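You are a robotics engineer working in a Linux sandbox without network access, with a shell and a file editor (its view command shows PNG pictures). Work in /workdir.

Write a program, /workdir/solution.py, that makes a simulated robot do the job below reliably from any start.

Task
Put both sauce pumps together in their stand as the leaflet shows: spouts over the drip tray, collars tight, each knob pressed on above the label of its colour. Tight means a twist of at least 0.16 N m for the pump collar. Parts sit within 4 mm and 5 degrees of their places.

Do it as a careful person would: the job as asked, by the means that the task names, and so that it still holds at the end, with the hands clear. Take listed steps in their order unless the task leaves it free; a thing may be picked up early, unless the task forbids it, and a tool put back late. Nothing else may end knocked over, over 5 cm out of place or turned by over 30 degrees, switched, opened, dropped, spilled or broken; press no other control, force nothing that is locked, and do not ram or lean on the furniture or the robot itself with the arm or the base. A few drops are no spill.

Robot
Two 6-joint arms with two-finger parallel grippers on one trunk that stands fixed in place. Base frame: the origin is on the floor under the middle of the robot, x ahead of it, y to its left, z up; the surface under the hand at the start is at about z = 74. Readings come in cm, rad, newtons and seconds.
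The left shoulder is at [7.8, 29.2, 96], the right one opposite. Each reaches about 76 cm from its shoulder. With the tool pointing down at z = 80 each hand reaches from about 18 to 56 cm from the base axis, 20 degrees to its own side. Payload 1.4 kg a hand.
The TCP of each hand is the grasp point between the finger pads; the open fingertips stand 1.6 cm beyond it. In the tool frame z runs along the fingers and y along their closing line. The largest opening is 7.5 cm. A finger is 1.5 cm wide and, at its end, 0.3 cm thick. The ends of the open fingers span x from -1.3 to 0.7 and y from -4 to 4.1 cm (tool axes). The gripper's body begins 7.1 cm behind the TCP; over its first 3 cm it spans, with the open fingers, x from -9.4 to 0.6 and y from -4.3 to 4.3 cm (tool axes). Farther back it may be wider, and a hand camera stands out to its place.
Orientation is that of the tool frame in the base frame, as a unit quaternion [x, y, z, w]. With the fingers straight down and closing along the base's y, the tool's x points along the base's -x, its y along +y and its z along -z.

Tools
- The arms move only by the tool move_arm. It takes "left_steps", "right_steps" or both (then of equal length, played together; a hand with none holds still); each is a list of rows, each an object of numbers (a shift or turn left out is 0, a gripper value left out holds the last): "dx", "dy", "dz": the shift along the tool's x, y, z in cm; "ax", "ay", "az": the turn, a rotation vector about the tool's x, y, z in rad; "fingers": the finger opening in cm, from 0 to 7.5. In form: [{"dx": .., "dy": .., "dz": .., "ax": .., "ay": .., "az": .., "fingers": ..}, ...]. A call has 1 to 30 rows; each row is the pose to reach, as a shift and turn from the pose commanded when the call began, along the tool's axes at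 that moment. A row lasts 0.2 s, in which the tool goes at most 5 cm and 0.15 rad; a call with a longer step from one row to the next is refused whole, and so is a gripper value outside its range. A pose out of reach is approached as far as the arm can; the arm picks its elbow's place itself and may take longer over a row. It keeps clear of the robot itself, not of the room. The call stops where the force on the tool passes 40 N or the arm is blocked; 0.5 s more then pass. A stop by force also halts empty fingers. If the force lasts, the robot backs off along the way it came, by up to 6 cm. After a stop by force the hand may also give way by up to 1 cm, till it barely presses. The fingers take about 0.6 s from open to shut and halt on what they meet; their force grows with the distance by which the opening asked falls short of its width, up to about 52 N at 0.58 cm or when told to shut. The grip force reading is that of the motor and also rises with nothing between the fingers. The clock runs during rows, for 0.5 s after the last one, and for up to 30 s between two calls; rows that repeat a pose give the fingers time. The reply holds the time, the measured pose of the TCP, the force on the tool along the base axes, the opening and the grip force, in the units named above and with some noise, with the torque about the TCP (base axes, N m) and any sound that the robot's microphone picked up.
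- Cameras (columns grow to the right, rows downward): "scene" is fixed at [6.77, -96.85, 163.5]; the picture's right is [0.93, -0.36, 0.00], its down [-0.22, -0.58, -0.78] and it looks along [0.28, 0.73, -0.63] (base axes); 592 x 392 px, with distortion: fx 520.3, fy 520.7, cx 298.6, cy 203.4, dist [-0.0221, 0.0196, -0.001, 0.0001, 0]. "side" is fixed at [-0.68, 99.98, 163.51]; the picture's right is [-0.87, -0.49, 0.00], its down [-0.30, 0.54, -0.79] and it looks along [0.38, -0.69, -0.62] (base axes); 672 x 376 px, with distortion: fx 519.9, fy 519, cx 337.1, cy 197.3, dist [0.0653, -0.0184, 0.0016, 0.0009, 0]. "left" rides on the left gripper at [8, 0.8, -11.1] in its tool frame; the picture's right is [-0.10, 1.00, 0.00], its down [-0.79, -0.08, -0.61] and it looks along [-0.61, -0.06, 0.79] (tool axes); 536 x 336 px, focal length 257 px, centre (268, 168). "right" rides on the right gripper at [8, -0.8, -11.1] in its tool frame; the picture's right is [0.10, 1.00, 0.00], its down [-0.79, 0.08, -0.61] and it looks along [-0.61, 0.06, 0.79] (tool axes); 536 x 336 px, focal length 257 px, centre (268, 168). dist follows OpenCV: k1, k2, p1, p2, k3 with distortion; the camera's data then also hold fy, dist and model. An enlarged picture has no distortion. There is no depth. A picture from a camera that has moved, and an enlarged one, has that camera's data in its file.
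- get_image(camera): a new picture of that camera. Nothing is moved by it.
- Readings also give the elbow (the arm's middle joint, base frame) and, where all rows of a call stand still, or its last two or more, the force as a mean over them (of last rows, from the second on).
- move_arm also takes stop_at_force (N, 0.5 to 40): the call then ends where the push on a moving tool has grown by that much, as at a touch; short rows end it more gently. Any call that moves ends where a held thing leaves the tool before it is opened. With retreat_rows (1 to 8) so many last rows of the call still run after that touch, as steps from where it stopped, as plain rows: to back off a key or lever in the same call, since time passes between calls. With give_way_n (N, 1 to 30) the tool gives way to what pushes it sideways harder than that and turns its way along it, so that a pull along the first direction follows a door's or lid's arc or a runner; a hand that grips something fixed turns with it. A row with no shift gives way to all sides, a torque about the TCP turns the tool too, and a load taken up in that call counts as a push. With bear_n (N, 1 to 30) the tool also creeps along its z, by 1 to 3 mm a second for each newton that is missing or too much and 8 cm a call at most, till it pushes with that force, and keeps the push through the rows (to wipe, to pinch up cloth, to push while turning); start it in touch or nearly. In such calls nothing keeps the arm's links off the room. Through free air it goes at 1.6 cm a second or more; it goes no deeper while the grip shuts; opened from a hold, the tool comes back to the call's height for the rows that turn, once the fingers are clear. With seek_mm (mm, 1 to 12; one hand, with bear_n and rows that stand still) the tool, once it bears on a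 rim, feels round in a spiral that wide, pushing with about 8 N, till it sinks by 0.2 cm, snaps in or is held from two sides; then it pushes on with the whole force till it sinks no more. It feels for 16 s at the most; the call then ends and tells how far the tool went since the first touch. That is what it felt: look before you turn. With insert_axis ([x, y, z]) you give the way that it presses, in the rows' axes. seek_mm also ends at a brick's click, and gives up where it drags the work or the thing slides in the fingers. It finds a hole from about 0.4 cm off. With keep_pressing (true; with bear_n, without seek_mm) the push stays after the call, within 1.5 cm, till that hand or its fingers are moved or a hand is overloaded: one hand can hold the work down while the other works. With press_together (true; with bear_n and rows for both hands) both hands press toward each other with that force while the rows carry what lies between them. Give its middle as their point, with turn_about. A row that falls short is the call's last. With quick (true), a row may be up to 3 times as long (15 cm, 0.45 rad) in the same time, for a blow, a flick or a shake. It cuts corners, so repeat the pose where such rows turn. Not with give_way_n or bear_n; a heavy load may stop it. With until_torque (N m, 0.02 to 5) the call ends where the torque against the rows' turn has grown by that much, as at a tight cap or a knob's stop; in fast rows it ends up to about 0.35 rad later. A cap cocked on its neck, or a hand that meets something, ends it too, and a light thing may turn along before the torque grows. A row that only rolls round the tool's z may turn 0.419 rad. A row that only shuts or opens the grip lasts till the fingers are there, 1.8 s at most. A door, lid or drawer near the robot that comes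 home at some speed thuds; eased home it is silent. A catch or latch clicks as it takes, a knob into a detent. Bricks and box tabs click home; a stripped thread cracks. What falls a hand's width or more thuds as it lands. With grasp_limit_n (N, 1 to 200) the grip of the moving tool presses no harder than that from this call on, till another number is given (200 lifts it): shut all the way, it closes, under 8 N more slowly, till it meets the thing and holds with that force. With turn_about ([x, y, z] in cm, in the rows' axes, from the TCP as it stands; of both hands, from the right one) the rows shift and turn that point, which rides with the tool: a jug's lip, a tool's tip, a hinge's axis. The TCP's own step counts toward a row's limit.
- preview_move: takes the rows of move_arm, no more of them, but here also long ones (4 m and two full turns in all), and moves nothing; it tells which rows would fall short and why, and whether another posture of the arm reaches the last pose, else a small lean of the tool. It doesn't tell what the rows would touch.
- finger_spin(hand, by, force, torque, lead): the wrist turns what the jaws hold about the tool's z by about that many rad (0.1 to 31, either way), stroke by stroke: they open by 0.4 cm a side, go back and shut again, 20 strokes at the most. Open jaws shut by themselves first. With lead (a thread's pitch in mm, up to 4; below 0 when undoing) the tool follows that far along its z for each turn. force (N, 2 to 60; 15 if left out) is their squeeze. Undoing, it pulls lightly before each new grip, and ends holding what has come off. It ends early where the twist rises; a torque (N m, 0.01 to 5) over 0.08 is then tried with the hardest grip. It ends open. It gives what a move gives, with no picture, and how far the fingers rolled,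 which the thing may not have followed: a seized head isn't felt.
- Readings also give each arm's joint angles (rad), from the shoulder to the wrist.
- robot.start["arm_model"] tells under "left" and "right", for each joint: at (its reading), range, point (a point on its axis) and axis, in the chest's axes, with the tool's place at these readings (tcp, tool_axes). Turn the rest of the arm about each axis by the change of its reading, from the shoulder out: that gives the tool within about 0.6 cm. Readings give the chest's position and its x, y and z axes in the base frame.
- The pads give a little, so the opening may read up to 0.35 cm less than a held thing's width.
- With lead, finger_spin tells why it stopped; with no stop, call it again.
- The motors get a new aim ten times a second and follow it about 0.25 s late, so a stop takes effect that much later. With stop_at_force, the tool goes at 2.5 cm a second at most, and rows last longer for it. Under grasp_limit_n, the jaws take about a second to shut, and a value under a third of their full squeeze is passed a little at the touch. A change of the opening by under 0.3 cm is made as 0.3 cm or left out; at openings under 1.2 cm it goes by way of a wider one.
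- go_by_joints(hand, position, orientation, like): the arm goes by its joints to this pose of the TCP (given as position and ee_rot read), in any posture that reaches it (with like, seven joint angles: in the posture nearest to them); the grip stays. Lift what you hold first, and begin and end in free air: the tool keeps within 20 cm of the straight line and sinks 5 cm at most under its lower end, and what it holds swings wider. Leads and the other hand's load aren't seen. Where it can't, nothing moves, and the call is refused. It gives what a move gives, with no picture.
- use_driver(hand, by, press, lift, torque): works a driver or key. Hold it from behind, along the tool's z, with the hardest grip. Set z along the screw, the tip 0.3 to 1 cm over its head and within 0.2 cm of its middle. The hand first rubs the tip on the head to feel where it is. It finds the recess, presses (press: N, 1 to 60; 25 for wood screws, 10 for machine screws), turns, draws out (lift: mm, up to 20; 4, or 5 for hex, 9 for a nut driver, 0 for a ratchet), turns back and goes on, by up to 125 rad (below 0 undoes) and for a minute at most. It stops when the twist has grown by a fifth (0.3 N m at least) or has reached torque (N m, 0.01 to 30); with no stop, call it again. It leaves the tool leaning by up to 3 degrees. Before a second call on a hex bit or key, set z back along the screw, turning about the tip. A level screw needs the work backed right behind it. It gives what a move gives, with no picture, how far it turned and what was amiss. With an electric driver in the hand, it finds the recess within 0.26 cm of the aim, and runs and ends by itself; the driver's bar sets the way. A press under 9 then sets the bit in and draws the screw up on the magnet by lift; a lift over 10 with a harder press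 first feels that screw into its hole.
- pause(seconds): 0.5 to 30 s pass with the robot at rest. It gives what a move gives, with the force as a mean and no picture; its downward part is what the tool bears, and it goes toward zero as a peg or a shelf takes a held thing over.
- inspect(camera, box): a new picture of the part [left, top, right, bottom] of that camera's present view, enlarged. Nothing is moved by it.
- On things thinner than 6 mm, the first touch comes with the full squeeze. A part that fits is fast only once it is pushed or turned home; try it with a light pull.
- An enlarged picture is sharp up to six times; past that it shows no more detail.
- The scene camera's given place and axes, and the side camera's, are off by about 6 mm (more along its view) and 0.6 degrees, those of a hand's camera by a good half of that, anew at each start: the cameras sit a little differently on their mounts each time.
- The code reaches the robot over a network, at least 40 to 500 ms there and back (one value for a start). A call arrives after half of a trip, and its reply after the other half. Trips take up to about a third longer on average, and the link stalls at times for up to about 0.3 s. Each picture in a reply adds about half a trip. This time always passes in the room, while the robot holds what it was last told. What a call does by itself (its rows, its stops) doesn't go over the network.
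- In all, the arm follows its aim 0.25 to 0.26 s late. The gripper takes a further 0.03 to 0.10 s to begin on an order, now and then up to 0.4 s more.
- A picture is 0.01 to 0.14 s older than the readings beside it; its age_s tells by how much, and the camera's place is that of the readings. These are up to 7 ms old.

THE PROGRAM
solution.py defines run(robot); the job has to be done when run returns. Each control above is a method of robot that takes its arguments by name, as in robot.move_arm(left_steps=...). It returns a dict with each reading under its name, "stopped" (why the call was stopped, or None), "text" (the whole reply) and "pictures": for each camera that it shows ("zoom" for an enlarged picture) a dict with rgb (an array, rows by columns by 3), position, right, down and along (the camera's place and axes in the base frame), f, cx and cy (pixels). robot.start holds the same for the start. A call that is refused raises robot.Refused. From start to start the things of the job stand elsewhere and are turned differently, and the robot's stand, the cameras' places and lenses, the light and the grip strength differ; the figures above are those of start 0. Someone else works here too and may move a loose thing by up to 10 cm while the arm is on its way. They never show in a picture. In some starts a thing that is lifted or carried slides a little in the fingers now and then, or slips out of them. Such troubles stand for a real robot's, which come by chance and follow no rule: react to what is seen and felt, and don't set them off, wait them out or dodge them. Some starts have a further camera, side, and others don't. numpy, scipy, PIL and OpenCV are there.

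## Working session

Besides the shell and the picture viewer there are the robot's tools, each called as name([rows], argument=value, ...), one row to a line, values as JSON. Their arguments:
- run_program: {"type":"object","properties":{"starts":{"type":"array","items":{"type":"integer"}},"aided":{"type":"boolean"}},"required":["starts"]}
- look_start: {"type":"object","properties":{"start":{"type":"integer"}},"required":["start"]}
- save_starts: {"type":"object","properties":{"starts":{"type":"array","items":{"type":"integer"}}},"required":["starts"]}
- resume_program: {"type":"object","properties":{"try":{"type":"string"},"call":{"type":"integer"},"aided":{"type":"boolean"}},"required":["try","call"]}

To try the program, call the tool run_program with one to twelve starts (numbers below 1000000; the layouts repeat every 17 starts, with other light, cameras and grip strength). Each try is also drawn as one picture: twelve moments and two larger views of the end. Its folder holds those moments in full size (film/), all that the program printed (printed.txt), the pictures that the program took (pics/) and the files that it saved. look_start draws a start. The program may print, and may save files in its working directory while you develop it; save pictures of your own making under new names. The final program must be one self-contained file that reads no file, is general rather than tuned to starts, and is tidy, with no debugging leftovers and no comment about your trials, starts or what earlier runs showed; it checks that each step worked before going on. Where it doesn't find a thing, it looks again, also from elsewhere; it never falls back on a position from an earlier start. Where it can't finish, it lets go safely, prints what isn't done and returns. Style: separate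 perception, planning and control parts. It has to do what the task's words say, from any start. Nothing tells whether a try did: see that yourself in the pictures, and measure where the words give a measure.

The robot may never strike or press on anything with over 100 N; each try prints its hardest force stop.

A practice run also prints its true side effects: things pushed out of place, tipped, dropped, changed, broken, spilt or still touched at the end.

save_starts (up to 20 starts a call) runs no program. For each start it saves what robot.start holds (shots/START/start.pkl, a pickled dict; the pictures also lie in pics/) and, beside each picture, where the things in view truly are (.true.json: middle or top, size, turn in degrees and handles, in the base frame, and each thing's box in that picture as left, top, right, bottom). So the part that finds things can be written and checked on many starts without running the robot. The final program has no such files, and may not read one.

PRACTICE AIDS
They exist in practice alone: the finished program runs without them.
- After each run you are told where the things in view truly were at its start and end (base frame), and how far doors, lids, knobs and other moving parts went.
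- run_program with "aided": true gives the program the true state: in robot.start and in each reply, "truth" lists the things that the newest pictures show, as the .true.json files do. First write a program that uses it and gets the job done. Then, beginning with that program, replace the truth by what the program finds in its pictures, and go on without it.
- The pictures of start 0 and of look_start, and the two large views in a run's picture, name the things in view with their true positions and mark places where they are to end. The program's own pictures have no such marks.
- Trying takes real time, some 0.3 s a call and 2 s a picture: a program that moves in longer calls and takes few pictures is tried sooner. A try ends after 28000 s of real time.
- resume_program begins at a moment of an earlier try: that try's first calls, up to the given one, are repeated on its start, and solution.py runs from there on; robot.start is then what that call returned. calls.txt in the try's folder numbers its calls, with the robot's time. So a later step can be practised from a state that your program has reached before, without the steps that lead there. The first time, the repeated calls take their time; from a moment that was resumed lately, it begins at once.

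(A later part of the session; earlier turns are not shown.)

```bash
cd /workdir; cat src/k_job.py; cat src/f_world.py; cat dev/dbg.py dev/stub.py dev/build.py
```

```text
from j_skills import *  # build:drop

# ---------------------------------------------------------------- the job


class Job:
    """The leaflet's steps, each tried until it is seen to have worked."""

    KINDS = ("jar", "lid", "barrel", "plunger", "collar", "knob")
    TRIES = 8

    def __init__(self, robot):
        self.world = World(robot)
        self.worker = Worker(self.world)
        self.finder = self.worker.finder
        self.fitted, self.carry = {}, None
        self.open_steps = ["the drip tray"] + [f"the {kind}s" for kind in self.KINDS]

    @property
    def stand(self):
        return self.world.of_kind("stand")[0]

    def loose(self, *kinds):
        return [thing for thing in self.world.of_kind(*kinds or SUPPORTS) if thing not in self.fitted.values()]

    def do(self):
        self.worker.explore()
        if "stand" in self.finder.missing() or not self.finder.labels_read():
            raise Trouble("the stand and its labels were not found")
        self.checkpoint("explored")  # build:drop
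        self.steps()

    def checkpoint(self, name):  # build:drop
        pass  # build:drop

    def steps(self):
        for kind in ("tray",) + self.KINDS:
            near = 1 if sum(thing.position[1] - self.stand.position[1] for thing in self.loose(kind)) > 0 else -1
            for side in (0,) if kind == "tray" else (-near, near):
                if (kind, side) not in self.fitted:
                    self.persist(self.fit, kind, side)
                    if kind == "collar":
                        self.checkpoint(f"placed{side}")  # build:drop
                        self.persist(self.tighten, side)
                    self.checkpoint(f"{kind}{side}")  # build:drop
            self.open_steps = [step for step in self.open_steps if kind not in step]
        for side in HANDS.values():
            self.persist(self.check, side)
        self.worker.park_all()

    def persist(self, step, *arguments):
        """Repeat a step until it reports success, putting things right in between."""
        reason = "a step did not work"
        for _ in range(self.TRIES):
            try:
                if step(*arguments):
                    return
            except Trouble as trouble:
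                reason = str(trouble)
                self.worker.log("TROUBLE", reason)  # build:drop
                self.recover(trouble)
        raise Trouble(reason)

    def recover(self, trouble):
        """Get the hands empty and clear."""
        carry, self.carry = self.carry, None
        if carry is not None and in_hand(carry.thing) and not carry.holds():
            trouble = Lost(carry.thing)
        elif carry is not None and in_hand(carry.thing) and not isinstance(trouble, Lost):
            try:
                carry.put_aside()
            except Trouble as further:
                trouble = further
        if isinstance(trouble, Lost):
            self.world.remove(trouble.thing)
        for thing in self.world.things:
            if isinstance(thing.carrier, Hand):
                thing.hand_to(None, [0.3, 0.3, 0.3, 0.05, 0.05, 0.05])
        for arm in self.worker.arms.values():
            arm.withdraw()

    def choose(self, kind, side, seat):
        """The loose thing for this side: a knob by its colour, else one that is there already, or lies that way."""
        complete = lambda: kind not in self.finder.missing()
        self.worker.search(complete)
        things = self.loose(kind) if complete() else []
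        if kind == "knob":
            match = lambda thing, side: thing.colour @ unit(self.finder.labels[side])
            things = [thing for thing in things if match(thing, side) > match(thing, -side)]
        if not things:
            raise Trouble(f"a {kind} was not found")
        return max(things, key=lambda thing: side * thing.position[1] + 200 * (gap(thing.T, seat)[0] < 3))

    def move(self, thing, transfer):
        self.worker.log("MOVE", thing, transfer)  # build:drop
        self.carry = Carry(self.worker, thing, transfer)
        return self.carry.run()

    def set_aside(self, thing):
        transfer = way_aside(self.world, thing)
        if transfer is None:
            raise Trouble(f"the {thing.kind} is in the way and can't be moved")
        self.move(thing, transfer)

    def fit(self, kind, side):
        """Do what is next needed to get a thing of this kind into its place; returns whether it is there."""
        sockets = sockets_for(kind, side, self.fitted.get((SUPPORTS[kind], side), self.stand))
        thing = self.choose(kind, side, sockets[0].seat())
        others = [other for other in self.loose() if other is not thing]
        for other in others:
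            if stands_under(other, sockets[0]):
                self.set_aside(other)
                return False
        route = best_route(self.world, thing, sockets)
        if not route:
            self.make_way(thing, sockets, others)
        elif self.move(thing, route[0]) and len(route) == 1:
            self.fitted[kind, side] = thing
        return (kind, side) in self.fitted

    def make_way(self, thing, sockets, others):
        """No hand can do it as things stand: move a neighbour that hinders."""
        nearness = lambda other: min(gap(other.T, T)[0] for T in (thing.T, sockets[0].seat()))
        for other in sorted(others, key=nearness)[:4]:
            if nearness(other) < 22 and best_route(self.world, thing, sockets, without=[other]):
                return self.set_aside(other)
        raise Trouble(f"the {thing.kind} can't be reached")

    def screwing(self, side):
        axis = lambda: apply(self.stand.T, (NECK_X, side * BAY_Y, 0))
        return Screwing(self.worker, self.fitted["collar", side], self.fitted["lid", side], axis)

    def tighten(self, side):
        self.screwing(side).tighten()
        return True

    def check(self, side):
        """Look at a finished pump, and straighten it if the last push has shifted it."""
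        self.worker.park_all()
        parts = [self.fitted[kind, side] for kind in self.KINDS]
        self.worker.review(self.world.views(around(self.stand.T, 9, 3, 17)), parts + [self.stand])
        screwing = self.screwing(side)
        shift, turn = screwing.astray()
        self.worker.log("CHECK", side, round(shift, 2), round(math.degrees(turn), 1), [(inverse(self.stand.T) @ p.T)[:3, 3] for p in parts])  # build:drop
        if shift > 0.25 or abs(turn) > 0.05:
            screwing.approach((screwing.first + screwing.last) / 2)
            screwing.straighten()
        return True

    def give_up(self, trouble):
        try:
            self.recover(trouble)
            self.worker.park_all()
        except Trouble as further:
            print(f"The hands could not be drawn back: {further}.")
        print(f"Stopped: {trouble}. Not done: {', '.join(self.open_steps) or 'the last check'}.")


def run(robot):
    job = Job(robot)
    try:
        job.do()
    except Trouble as trouble:
        job.give_up(trouble)
    else:
        print("Both pumps are put together.")
from c_parts import *  # build:drop
from e_belief import *  # build:drop

# ---------------------------------------------------------------- perception: the world

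HANDS = {"left": 1, "right": -1}
OPEN = 7.5


class Hand:
    """Where a hand truly is, from its readings and the arm's hidden errors.

    The errors are: the place of the base, and for each joint an offset, a sag under load, a gain and some play.
    """

    PLAY = np.array([0.001, 0.0013, 0.0013, 0.001, 0.001, 0.001])
    SIGMAS = np.concatenate([[0.9, 0.6, 0.2, 0.006, 0.01, 0.005], [0.008, 0.008, 0.008, 0.04, 0.035, 0.055],
                             [0, 0.0007, 0.0007, 0.01, 0.01, 0.01], [0.003] * 6, PLAY])

    def __init__(self, belief, name, start):
        self.belief, self.name, self.side = belief, name, HANDS[name]
        self.kinematics = Kinematics(start["arm_model"][name], start["chest position"], start["chest axes"])
        self.value, self.q, self.opening = np.zeros(30), None, OPEN
        belief.add(self, self.SIGMAS)
        self.read(start)

    def read(self, reply):
        q = np.array(reply[self.name + "_joint angles"], float)[Kinematics.MOVING]
        if self.q is not None:
            kept = np.concatenate([np.ones(24), np.exp(-np.abs(q - self.q) / 0.03)])
            self.value = self.value * kept
            self.belief.redefine(self, self.belief.spread_over(self, np.diag(kept)), self.SIGMAS * np.sqrt(1.00001 - kept ** 2))
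        self.q, self.opening, self.known = q, float(reply[self.name + "_opening"]), None
        self.nominal = self.kinematics.forward(q)
        self.rounding = pose(self.nominal[:3, :3].T @ (reply[self.name + "_position"] - self.nominal[:3, 3]))
        self.terms = self.error_terms(q)

    def error_terms(self, q):
        return np.array([np.ones(6), self.kinematics.load(q), q - self.kinematics.at, np.ones(6)])

    def base(self):
        at = pose(self.kinematics.base)
        return nudged(at, self.value[:6]) @ inverse(at)

    def true_joints(self, q, terms):
        return q + (self.value[6:].reshape(4, 6) * terms).sum(0)

    def pose_at(self, q):
        return self.base() @ self.kinematics.forward(self.true_joints(q, self.error_terms(q)))

    def joints_for(self, T):
        """The readings at which the hand truly has this pose; None if it is too far."""
        true = self.kinematics.inverse(inverse(self.base()) @ T)
        return None if true is None else 2 * true - self.true_joints(true, self.error_terms(true))

    def solved(self):
        if self.known is None or not np.array_equal(self.known[0], self.value):
            q, base = self.true_joints(self.q, self.terms), self.base()
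            points, axes, T = self.kinematics.joints_in_space(q)
            points, axes = apply(base, points), axes @ base[:3, :3].T
            self.known = self.value.copy(), base @ T @ self.rounding, np.vstack([np.cross(points, axes).T, axes.T]), points
        return self.known[1:]

    @property
    def T(self):
        return self.solved()[0]

    @property
    def shape(self):
        return hand_shape(round(self.opening, 1), self.side, 0.12)

    def nudge(self, change):
        self.value = self.value + change

    def twist(self):
        joints = self.solved()[1]
        return self.belief.spread_over(self, np.hstack([twist_about(self.kinematics.base)] + [joints * t for t in self.terms]))

    def links(self, q=None):
        """The arm, roughly, in the base frame: as it is, or as it would be at the readings q."""
        T, _, p = self.solved() if q is None else self.kinematics.joints_in_space(q)[::-1]
        wrist, lens = apply(T, self.kinematics.wrist_in_tool), apply(T, LENS + [0.6, 0.8 * self.side, -1.6])
        return Body(Shape([rod(p[0], p[1] + UP, 5, ""), rod(p[1], p[2], 4.5, ""), rod(p[2] + 3 * UP, p[3], 5, ""),
                           rod(p[3], wrist, 4.2, ""), rod(wrist, 2.2 * p[4] - 1.2 * wrist, 3.6, ""),
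                           rod(lens, lens + UP, 1.2, "")]), np.eye(4))


class Body:
    def __init__(self, shape, T):
        self.shape, self.T = shape, T


class Thing(Placed):
    def __init__(self, belief, kind, T, sigmas):
        super().__init__(belief, T, sigmas)
        self.kind, self.shape, self.colour = kind, SHAPES[kind], None

    def points(self):
        return apply(self.T, self.shape.surface(2.0))


class Camera(Placed):
    def __init__(self, belief, name, data, hand=None):
        picture = Picture(data)
        self.name, self.f, self.centre, self.size = name, picture.f, picture.centre, picture.size
        if hand is None:
            super().__init__(belief, picture.stated, [0.7] * 3 + [0.009] * 3)
        else:
            self.mount = inverse(hand.nominal @ hand.rounding) @ picture.stated
            super().__init__(belief, self.mount, [0.2] * 3 + [0.005] * 3, hand)
            self.jolt(self.T, [0.15, 0.15, 0.5, 0, 0, 0])

    def frame(self, points=None, most=6.0):
        """The box of the picture that holds these points, or None if they are out of view."""
        if points is None:
            return [0.0, 0.0, *map(float, self.size)]
        local = apply(inverse(self.T), points)
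        local = local[local[:, 2] > 2]
        pixels = self.centre + 0.5 + self.f * local[:, :2] / local[:, 2:]
        if np.all((pixels > 0) & (pixels < self.size), axis=1).sum() < 0.25 * len(points):
            return None
        low, high = np.maximum(pixels.min(0), 0), np.minimum(pixels.max(0), self.size)
        half = self.size / 2 * np.clip((1.1 * (high - low) / self.size).max(), 1 / most, 1)
        middle = np.clip((low + high) / 2, half, self.size - half)
        return [float(v) for v in np.clip(np.concatenate([middle - half, middle + half]), 0, np.tile(self.size, 2))]


class World:
    """All that is known of the scene, kept up to date by fitting it to pictures."""

    def __init__(self, robot):
        self.robot, self.belief = robot, Belief()
        self.hands = {name: Hand(self.belief, name, robot.start) for name in HANDS}
        self.cameras = {name: Camera(self.belief, name, data, self.hands.get(name))
                        for name, data in robot.start["pictures"].items()}
        self.things, self.ground = [], None

    def read(self, reply):
        for hand in self.hands.values():
            hand.read(reply)

    def add(self, kind, T, sigmas):
        self.things.append(Thing(self.belief, kind, T, sigmas))
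        return self.things[-1]

    def remove(self, thing, saved=None):
        """Forget a thing; with saved, go back to the belief from before it was added."""
        self.things.remove(thing)
        self.belief.drop(thing)
        if saved is not None:
            self.belief.restore(saved)

    def floor_at(self, point):
        """How high above the table a loose thing stands at this point."""
        inside = [section_distance(STAND_PLAN, apply(inverse(stand.T), point)[:2]) < 0 for stand in self.of_kind("stand")]
        return STAND_FLOOR if any(inside) else 0.0

    def of_kind(self, *kinds):
        return [thing for thing in self.things if thing.kind in kinds]

    def is_taken(self, shape, T, besides=None):
        """Whether a thing at T would be inside one that is known."""
        points = apply(T, shape.surface(1.5))
        near = [t for t in self.things if t is not besides and np.linalg.norm(t.position - T[:3, 3]) < 2 * (t.shape.radius + shape.radius)]
        return any(t.shape is shape and np.linalg.norm(t.position - T[:3, 3]) < 2
                   or np.mean(t.shape.distance(apply(inverse(t.T), points)) < -0.05) > 0.12 for t in near)

    def blockers(self):
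        return self.things + list(self.hands.values()) + [hand.links() for hand in self.hands.values()]

    def picture(self, camera, box):
        picture = Picture(self.robot.inspect(camera=camera.name, box=box)["pictures"]["zoom"])
        hand = camera.carrier
        if hand is not None:
            hand.rounding, hand.known = inverse(hand.nominal) @ picture.stated @ inverse(camera.mount), None
        return picture

    def views(self, points, cameras=None):
        """Close pictures of these points, from each camera that has them in view."""
        boxes = {camera: camera.frame(points) for camera in cameras or self.cameras.values()}
        return {camera: self.picture(camera, box) for camera, box in boxes.items() if box is not None}

    def align(self, views, things, widest=200.0):
        alignment = Alignment(self.belief, views, things, self.blockers()).run(widest)
        good = alignment.score > 0.3 and alignment.surprise < 6 + len(views)
        self.note(alignment, good)  # build:drop
        if good:
            alignment.accept()
        else:
            alignment.reject()
            alignment.score, alignment.support = 0.0, dict.fromkeys(alignment.support, 0.0)
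        return alignment

    def fit(self, views, things, widest=200.0):
        """Fit the belief to the views; returns, for each thing in sight, how well its edges were met."""
        return self.align(views, things, widest).support

    def refit(self, views, things, loosen):
        """Fit things that may have moved; loosen(scale) widens the belief by so many times what is usual.

        A wider guess counts only where it explains the views clearly better.
        """
        before, outcomes = self.belief.save(), []
        for k, scale in enumerate((1, 3, 8)):
            self.belief.restore(before)
            loosen(scale)
            alignment = self.align(views, things)
            outcomes.append((alignment.score - 0.05 * k, self.belief.save(), alignment.support))
            if min(alignment.support.values(), default=1) > 0.68:
                break
        _, after, support = max(outcomes, key=lambda outcome: outcome[0])
        self.belief.restore(after)
        return support

    def note(self, alignment, good):  # build:drop
        pass  # build:drop

    def find_fingers(self, hand):
        """Fit the hand's camera to its own open fingers."""
        views = self.views(apply(hand.T, [(0, y, z) for y in (-6, 6) for z in (-3.5, 3.5)]), [self.cameras[hand.name]])
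        alignment = Alignment(self.belief, views, [Rider(finger_edges(hand.opening), hand)], []).run()
        self.note(alignment, alignment.score > 0.6)  # build:drop
        if alignment.score > 0.6:
            alignment.accept()
        else:
            alignment.reject()


class Rider:
    """A shape that is fixed to a hand."""

    def __init__(self, shape, hand):
        self.shape, self.hand, self.twist = shape, hand, hand.twist

    @property
    def T(self):
        return self.hand.T
"""dev hooks for the whole job"""
import os; os.environ.setdefault('OPENBLAS_NUM_THREADS','1')
import sys,time,pickle,signal,traceback; sys.path[:0]=['/workdir/src','/workdir/dev']
import j_skills,k_job
from k_job import *
from models import from_truth
from ex import watchdog
cv2.setNumThreads(1); np.set_printoptions(precision=2,suppress=True,linewidth=250)
N=[0]; R=[None]; T0=time.time(); TR=j_skills.TR
OUT=open('log.txt','a',buffering=1) if 'runs' in os.getcwd() else sys.stdout
def P(*a): print(f'[{R[0].n if R[0] else 0}]',*a,file=OUT)
def note(self,a,good):
    if not a.views or not a.things: return
    N[0]+=1; ims=[]
    for c,pic in a.views.items():
        im=pic.rgb[...,::-1].copy()
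        for (cc,t),o in a.outlines.items():
            for p in o.pixels if cc is c else (): cv2.circle(im,tuple(np.rint(p*16).astype(int)),11,(0,255,0) if good else (0,0,255),-1,cv2.LINE_AA,4)
        ims.append(cv2.resize(im,(im.shape[1]*336//im.shape[0],336),interpolation=cv2.INTER_AREA))
    cv2.imwrite(f'v{R[0].n:04d}_{N[0]:04d}.jpg',np.hstack(ims),[1,80])
    name=lambda t:getattr(t,'kind','fing')[:4]
    P(f'     v{N[0]} {"".join(c.name[:2] for c in a.views)} s{a.score:.2f} u{a.surprise:.1f}','' if good else 'REJ',' '.join(name(t)+'/'.join('%.0f'%(100*m) for (c,tt),m in a.met.items() if tt is t) for t in list(a.support)[:5]))
def audit(world):
    """compare the belief with the truth, where there is one"""
    out=[]
    for t in world.things:
        c=[x for x in R[0].truth or () if x['name'].endswith(t.kind) and any(k in x['name'] for k in('pump','sauce','drip')) and t.kind in CENTRE]
        if c and R[0].n-R[0].told<6:
            p=apply(t.T,CENTRE[t.kind]); x=min(c,key=lambda x:np.linalg.norm(p-x['centre'])); d=x['centre']-p
            if np.linalg.norm(d)<12: out.append((t,d,x))
    return out
CENTRE=dict(jar=(0,0,4),lid=(-1.85,0,2.8),barrel=(0,0,5.05),plunger=(0,0,6.7),tray=(0,0,.9),collar=(0,0,1.4),knob=(0,0,1.5))
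_locate=Worker.locate
def locate(s,views,thing,*a):
    try: _locate(s,views,thing,*a)
    finally:
        A=audit(s.world); off=np.median([d for _,d,_ in A],0) if len(A)>2 else 0
        for t,d,x in A:
            if t is thing: P('     truth' if np.linalg.norm(d-off)<.35 else 'OFF TRUTH',t.kind,(d-off),'tilt',x.get('tilt'),round(np.degrees(tilt_of(t.T))))
Worker.locate=locate
World.note=note
def _log(s,*a):
    if a[0]=='MOVE':
        _,t,tr=a; S=tr.socket.seat()
        a=('MOVE',t.kind,t.position.round(),round(np.degrees(yaw_of(t.T))),'tilt',round(np.degrees(tilt_of(t.T))),'cost %.1f'%tr.cost,tr.hand.name,'p',round(np.degrees(tr.pick.pitch)),'h',round(np.degrees(wrap(yaw_of(t.T)+tr.pick.heading))),round(np.degrees(wrap(yaw_of(S)+tr.place.heading))),'to',S[:3,3].round(),round(np.degrees(yaw_of(S))),'t%.0f'%(time.time()-T0))
    P(*a) if str(a[0]).isupper() else P('  ',*a)
    if a[0]=='TROUBLE': print(R[0].n,*a)
Worker.log=_log
def _trace(s,k,sh,tu,miss):
    if k==0: TR.clear()
    TR.append(round(10*float(miss),1))
Arm.trace=_trace
Finder.verdict=lambda s,kind,thing,score,rough,fine:P('   FOUND' if fine>.6 else '   no   ',kind,thing.position.round(1),'tilt %.0f %.2f %.2f %.2f'%(np.degrees(tilt_of(thing.T)),score,rough,fine))
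class Counted:
    def __init__(s,robot,n=0): s._r=robot; s.n=n; s.start=robot.start; s.Refused=robot.Refused; s.truth=robot.start.get('truth'); s.told=n; R[0]=s
    def __getattr__(s,name):
        f=getattr(s._r,name)
        def g(**k):
            r=f(**k); s.n+=1
            if r.get('truth'): s.truth=[x for x in (s.truth or ()) if s.n-s.told<2 and not any(x['name']==y['name'] and np.linalg.norm(np.subtract(x['centre'],y['centre']))<1.5 for y in r['truth'])]+r['truth']; s.told=s.n
            if r.get('heard'): P('HEARD',r['heard'])
            if r.get('stopped'): P('STOP',r['stopped'][:150])
            return r
        return g
def draw_ground(w,name='ground.png'):
    Rf=Relief(w); h=np.clip((Rf.layers[0]-74)*9,0,255).astype(np.uint8); im=cv2.applyColorMap(h,cv2.COLORMAP_JET); im[(h==0)&~Rf.table]=0
    cv2.imwrite(name,im[::-1,::-1])
def checkpoint(job,name):
    w=job.world; r=w.robot; w.robot=None; c=job.carry; job.carry=None
    if name=='explored': draw_ground(w)
    for a in job.worker.arms.values(): a.reply={k:v for k,v in a.reply.items() if k not in('pictures','truth')}
    for t in w.things: t.shape=None
    pickle.dump((job,r.n),open(f'state_{r.n:04d}_{name}.pkl','wb')); w.robot=r; job.carry=c
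    for t in w.things: t.shape=SHAPES[t.kind]
    P('SAVED',name)
    if name in STOP: raise SystemExit
STOP=set()
Job.checkpoint=checkpoint
def load(robot,path):
    job,n=pickle.load(open(path,'rb')); job.world.robot=Counted(robot,n) if robot else None
    for t in job.world.things: t.shape=SHAPES[t.kind]
    return job
def main(robot,state=None,limit=2400,no_side=False,then=None):
    watchdog(limit)
    if state: job=load(robot,state)
    else:
        if no_side: robot.start['pictures'].pop('side',None)
        job=Job(Counted(robot))
    try:
        (then(job) if then else job.steps() if state else job.do()); print('DONE',R[0].n,round(time.time()-T0),round(time.process_time()))
    except Trouble as e:
        P(traceback.format_exc()); job.give_up(e)
    except SystemExit as e: print('EXIT',e,R[0].n)
import sys; sys.path.insert(0,'/workdir/dev')
from dbg import *
def run(robot):
    main(robot,no_side=int(os.getcwd().split('start')[-1])%2==1)
import glob,re,sys
parts=[]
for p in sorted(glob.glob('/workdir/src/?_*.py')):
    lines=[l for l in open(p).read().split('\n') if not l.endswith('# build:drop')]
    parts.append('\n'.join(lines).strip('\n'))
s='\n\n\n'.join(parts)+'\n'
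s=re.sub(r'\n{4,}','\n\n\n',s); s=re.sub(r'\n\n\n(?= )','\n\n',s)
open(sys.argv[1] if len(sys.argv)>1 else '/workdir/solution.py','w').write(s)
compile(s,'solution','exec'); print(s.count('\n'),'lines')
```

```bash
cd /workdir; cat src/a_geometry.py src/c_parts.py
```

```text
import functools
import math

import cv2
import numpy as np
from scipy.optimize import least_squares
from scipy.spatial.transform import Rotation


# ---------------------------------------------------------------- geometry (cm, rad)

UP = np.array([0.0, 0.0, 1.0])


def unit(v):
    v = np.asarray(v, float)
    return v / np.maximum(np.linalg.norm(v, axis=-1, keepdims=True), 1e-12)


def wrap(angle, period=2 * math.pi):
    return (angle + period / 2) % period - period / 2


def rot(vector):
    return cv2.Rodrigues(np.asarray(vector, float))[0]


def rotvec(matrix):
    return Rotation.from_matrix(matrix[:3, :3]).as_rotvec()


def pose(position=(0, 0, 0), rotation=None):
    T = np.eye(4)
    T[:3, 3] = position
    if rotation is not None:
        T[:3, :3] = rotation
    return T


def flat_pose(x, y, z, yaw=0.0):
    return pose((x, y, z), rot((0, 0, yaw)))


def inverse(T):
    return pose(-T[:3, :3].T @ T[:3, 3], T[:3, :3].T)


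def apply(T, points):
    return np.asarray(points, float) @ T[:3, :3].T + T[:3, 3]


def shifted(T, shift):
    return pose(T[:3, 3] + shift, T[:3, :3])


def yaw_of(T):
    return math.atan2(T[1, 0] - T[0, 1], T[0, 0] + T[1, 1])


def tilt_of(T):
    return math.acos(min(1.0, max(-1.0, T[2, 2])))


def blend(A, B, s):
    turn = rotvec(B[:3, :3] @ A[:3, :3].T)
    return pose(A[:3, 3] + s * (B[:3, 3] - A[:3, 3]), rot(s * turn) @ A[:3, :3])


def gap(A, B):
    """Distance and angle between two poses."""
    return (float(np.linalg.norm(A[:3, 3] - B[:3, 3])),
            float(np.linalg.norm(rotvec(A[:3, :3].T @ B[:3, :3]))))


def tool_rotation(heading, pitch):
    """Jaws level, fingers leaning from straight down by pitch towards heading."""
    c, s = math.cos(pitch), math.sin(pitch)
    return rot((0, 0, heading)) @ np.array([[-c, 0, s], [0, 1, 0], [-s, 0, -c]])


class Kinematics:
    """Forward and inverse kinematics of one arm, from the robot's own arm model."""

    MOVING = [0, 1, 3, 4, 5, 6]

    def __init__(self, model, chest_position, chest_axes):
        chest = pose(chest_position, np.array(chest_axes, float).T)
        pick = lambda key: np.array(model[key], float)[self.MOVING]
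        self.at, self.range = pick("at"), pick("range")
        self.points = apply(chest, pick("point"))
        self.axes = unit(pick("axis") @ chest[:3, :3].T)
        u, _, vt = np.linalg.svd(np.array(model["tool_axes"], float).T)
        self.tool = chest @ pose(model["tcp"], u @ vt)
        self.base = self.points[0]
        p, a = self.points, self.axes
        along = np.linalg.lstsq(np.stack([a[4], -a[5]], 1), p[5] - p[4], rcond=None)[0]
        self.wrist = p[4] + along[0] * a[4]
        self.wrist_in_tool = apply(inverse(self.tool), self.wrist)
        radial = np.cross(a[1], UP)
        self.heading = math.atan2(radial[1], radial[0])
        plane = lambda v: complex(v @ radial, v[2])
        self.shoulder = plane(p[1] - p[0])
        self.upper, self.fore = plane(p[2] - p[1]), plane(p[3] - p[2])
        self.stub, self.swing = plane(self.wrist - p[3]), plane(a[4])
        self.stretched = self.at[2] - np.angle(self.upper / self.fore)

    def frames(self, q):
        """How each link has moved from the model's posture."""
        T, out = np.eye(4), []
        for point, axis, angle in zip(self.points, self.axes, np.asarray(q) - self.at):
            R = rot(axis * angle)
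            T = T @ pose(point - R @ point, R)
            out.append(T)
        return out

    def forward(self, q):
        return self.frames(q)[-1] @ self.tool

    def joints_in_space(self, q):
        frames = self.frames(q)
        points = np.array([apply(F, p) for F, p in zip(frames, self.points)])
        axes = np.array([F[:3, :3] @ a for F, a in zip(frames, self.axes)])
        return points, axes, frames[-1] @ self.tool

    def jacobian(self, q):
        points, axes, T = self.joints_in_space(q)
        return np.vstack([np.cross(axes, T[:3, 3] - points).T, axes.T])

    def load(self, q):
        """The torque (N m) that the arm's own weight roughly puts on each joint."""
        p, axes, T = self.joints_in_space(q)
        centres = np.array([(p[1] + 3 * p[2]) / 4, (p[2] + 2 * p[3]) / 3, p[4], apply(T, (-4.4, 0, -11))])
        weights = np.array([10.0, 9.0, 4.0, 9.0]) * (np.arange(6)[:, None] <= np.array([1, 2, 3, 5]))
        lever = weights @ centres - weights.sum(1)[:, None] * p
        return (lever[:, 0] * axes[:, 1] - lever[:, 1] * axes[:, 0]) / 100

    def inverse(self, T):
        """Joint angles (elbow up) for a tool pose, or None beyond the arm's length; ranges are not checked."""
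        a = self.axes
        wrist = apply(T, self.wrist_in_tool) - self.base
        heading = math.atan2(wrist[1], wrist[0])
        R = rot((0, 0, self.heading - heading)) @ T[:3, :3] @ self.tool[:3, :3].T
        radial = np.cross(a[1], UP)
        roll_axis = R @ a[5]
        side = np.sign(np.cross(a[1], a[5]) @ a[4])
        swing = unit(np.cross(a[1], roll_axis)) * side
        lean = np.angle(complex(swing @ radial, swing[2]) / self.swing)
        goal = complex(math.hypot(wrist[0], wrist[1]), wrist[2]) - self.shoulder - self.stub * np.exp(1j * lean)
        l1, l2, d = abs(self.upper), abs(self.fore), abs(goal)
        if not abs(l1 - l2) < d < l1 + l2:
            return None
        upper = np.angle(goal) + math.acos((l1 * l1 + d * d - l2 * l2) / (2 * l1 * d))
        fore = np.angle(goal - l1 * np.exp(1j * upper))
        turns = -np.array([upper - np.angle(self.upper), fore - np.angle(self.fore), lean])
        R = rot(-a[1] * turns[2]) @ R
        about = lambda axis, u, v: math.atan2(np.cross(u, v) @ axis, u @ v - (u @ axis) * (v @ axis))
        q5 = about(a[4], a[5], R @ a[5])
        q6 = about(a[5], a[4], rot(-a[4] * q5) @ R @ a[4])
        change = [(heading - self.heading) * np.sign(a[0, 2]), turns[0], turns[1] - turns[0],
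                  turns[2] - turns[1], q5, q6]
        middle = self.range.mean(1)
        return middle + wrap(self.at + change - middle)

    def margin(self, q):
        """The smallest distance of a joint from the end of its range."""
        if q is None:
            return -1.0
        return float(np.minimum(q - self.range[:, 0], self.range[:, 1] - q).min())
from b_shapes import *  # build:drop

# ---------------------------------------------------------------- the pump set and the hand, as models

TABLE = 74.0
BAY_Y, LEDGE_X, STAND_FLOOR, STAND_FRONT = 5.3, -9.02, 0.42, -6.15
STAND_PLAN = rect(-12.32, 6.15, -10.43, 10.43)
NECK_X, NECK_TOP = 1.2, 2.71
LABEL_Z = (3.0, 5.18)
RACK_HOLES, RACK_FLOOR = (-8.25, -2.75, 2.75, 8.25), 0.4


def polyline(*points):
    points = np.array(points, float)
    return [straight_line(a, b) for a, b in zip(points, points[1:])]


def stand_shape():
    x, y, top, rim, low, high = -STAND_FRONT, 10.43, 5.58, 1.16, *LABEL_Z
    marks = section_lines(centred(2 * x, 2 * y), top)
    marks += polyline((-x, y, rim), (-12.32, y, rim), (-12.32, -y, rim), (-x, -y, rim))
    marks += polyline((-x, 9.75, rim), (-11.88, 9.75, rim), (-11.88, -9.75, rim), (-x, -9.75, rim))
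    marks += polyline((-x, -9.75, STAND_FLOOR), (-x, 9.75, STAND_FLOOR))
    solids = [Solid(rect(-12.32, x, -y, y), 0, STAND_FLOOR, lines=""),
              Solid(rect(-12.32, -x, -y, y), STAND_FLOOR, rim, hole=rect(-11.88, -x, -9.75, 9.75), lines="")]
    for side in (1, -1):
        near, far = side * (BAY_Y - 4), side * (BAY_Y + 4)
        marks += polyline(*[(-x - 0.02, *p) for p in ((near, low), (far, low), (far, high), (near, high), (near, low))])
        marks += polyline((-x, side * y, rim), (-x, side * y, top)) + polyline((x, side * y, rim), (x, side * y, top))
        bay = rect(-5.67, 5.67, side * BAY_Y - 4.67, side * BAY_Y + 4.67)
        solids.append(Solid(rect(-x, x, *sorted((0, side * y))), STAND_FLOOR, top, hole=bay, lines="T"))
    return Shape(solids, marks)


def lid_shape():
    spout = [(-3.4, 0, 1.09), (-3.4, 0, 4.1), (-4.2, 0, 4.78), (-7.9, 0, 5.05), (-8.77, 0, 4.1), (-8.89, 0, 3.31)]
    return Shape([Solid(centred(11.38, 9.38), 0.73, 1.09, hole=disc(1.35, NECK_X), lines="bt"),
                  Solid(centred(10.2, 8.2), 0, 0.73, hole=centred(9.6, 7.6), lines=""),
                  Solid(disc(1.77, NECK_X), 1.09, NECK_TOP, hole=disc(1.35, NECK_X), lines="btsT")]
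                 + [rod(a, b, 0.49, "" if k % 2 else "s") for k, (a, b) in enumerate(zip(spout, spout[1:]))])


def tray_shape():
    ribs = [Solid(rect(-2.38, 2.38, 2.5 * k - 0.19, 2.5 * k + 0.19), 0.2, 1.48, lines="t") for k in range(-3, 4)]
    return Shape([Solid(centred(5.24, 18.92, 0.6), 0.2, 1.78, hole=centred(4.76, 18.44, 0.35), lines="btsT"),
                  Solid(centred(4.9, 18.6, 0.6), 0, 0.2, lines="")] + ribs, period=math.pi)


def rack_shape():
    cells = [Solid(rect(-2.39, 2.39, y - 2.75, y + 2.75), 0, 3.39, hole=disc(1.41 if k % 2 else 1.07, 0, y), lines="T")
             for k, y in enumerate(RACK_HOLES)]
    return Shape(cells, Solid(centred(4.78, 22), 0, 3.39).creases())


SHAPES = {
    "stand": stand_shape(),
    "rack": rack_shape(),
    "tray": tray_shape(),
    "lid": lid_shape(),
    "jar": Shape([Solid(centred(10.48, 8.52, 0.55), 0.2, 7.98, centred(11, 9, 0.76), centred(10.44, 8.44, 0.55), "btsT"),
                  Solid(centred(10.2, 8.2, 0.55), 0, 0.3, lines="")], period=math.pi),
    "barrel": Shape([Solid(disc(1.0), 0, 0.4, disc(1.3), lines=""),
                     Solid(disc(1.3), 0.4, 8.78, hole=disc(0.97), lines="bs"),
                     Solid(disc(1.69), 8.78, 9.94, hole=disc(0.97), lines="bsT"),
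                     Solid(disc(1.69), 9.94, 10.13, disc(1.61), disc(1.19), "tT")], period=0),
    "plunger": Shape([Solid(disc(0.94), 0, 3.41),
                      Solid(disc(0.51), 3.41, 13.28, lines="ts"),
                      Solid(disc(0.51), 13.28, 13.4, disc(0.38), lines="")], period=0),
    "collar": Shape([Solid(disc(2.3), 0.05, 2.33, hole=disc(1.85), lines="bs"),
                     Solid(disc(2.3), 2.33, 2.77, disc(2.1), disc(0.58), "btT")], period=0),
    "knob": Shape([Solid(disc(1.11), 0, 1.6, lines="bs"),
                   Solid(disc(1.9), 1.6, 2.61),
                   Solid(disc(1.9), 2.61, 3.01, disc(1.5), lines="ts")], period=0),
}


def finger_solids(opening, grown=0.0):
    solids = []
    for side in (1, -1):
        across = lambda inner, outer: sorted((side * (opening / 2 + inner - grown), side * (opening / 2 + outer + grown)))
        tip, knee, root = rect(-0.9, 0.45, *across(0, 0.21)), rect(-3.07, 0.6, *across(0, 0.63)), rect(-6, 0.6, *across(0.25, 2.3))
        for section in (tip, knee, root):
            section[2] += grown
        solids += [Solid(knee, -1.43, 1.6 + grown, tip, lines=""), Solid(root, -5.3, -1.43, knee, lines=""),
                   Solid(rect(-9.4, 0.6 + grown, *across(0.25, 2.4)), -7.2, -5.3, root, lines="")]
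    return solids


def finger_edges(opening):
    """The fingers' silhouette as their own camera sees it when they are wide open."""
    marks = []
    for side in (1, -1):
        at = lambda x, y, z: (x, side * (opening / 2 + y), z)
        marks += polyline(at(0.45, 0.21, 1.5), at(0.6, 0.626, -1.435), at(0.6, 2.063, -4.77))
        marks += polyline(at(0.4, 0, 1.6), at(-0.906, 0, 1.6), at(-3.07, 0, -1.435), at(-5.9, 0.236, -4.77))
    return Shape([PALM], marks)


PALM = Solid(rect(-9.4, 0.7, -4.8, 4.8), -10.5, -7.0, lines="")
MOTOR = Solid(disc(3.8, -4.4), -19.5, -10.5, lines="")
LENS = np.array([8.0, 0.0, -11.1])


def hand_shape(opening, side, grown=0.0):
    """Fingers, body and camera in the tool frame; side is 1 for the left hand and -1 for the right."""
    lens = LENS + [0, 0.8 * side, 0]
    camera = [rod(lens + [1.4, 0, -1.8], lens + [-0.2, 0, 0.3], 1.5, ""), rod((-1, 0, -12.3), lens + [0, 0, -1], 0.6, "")]
    return Shape(finger_solids(opening, grown) + [PALM, MOTOR] + ([] if grown else camera))
```

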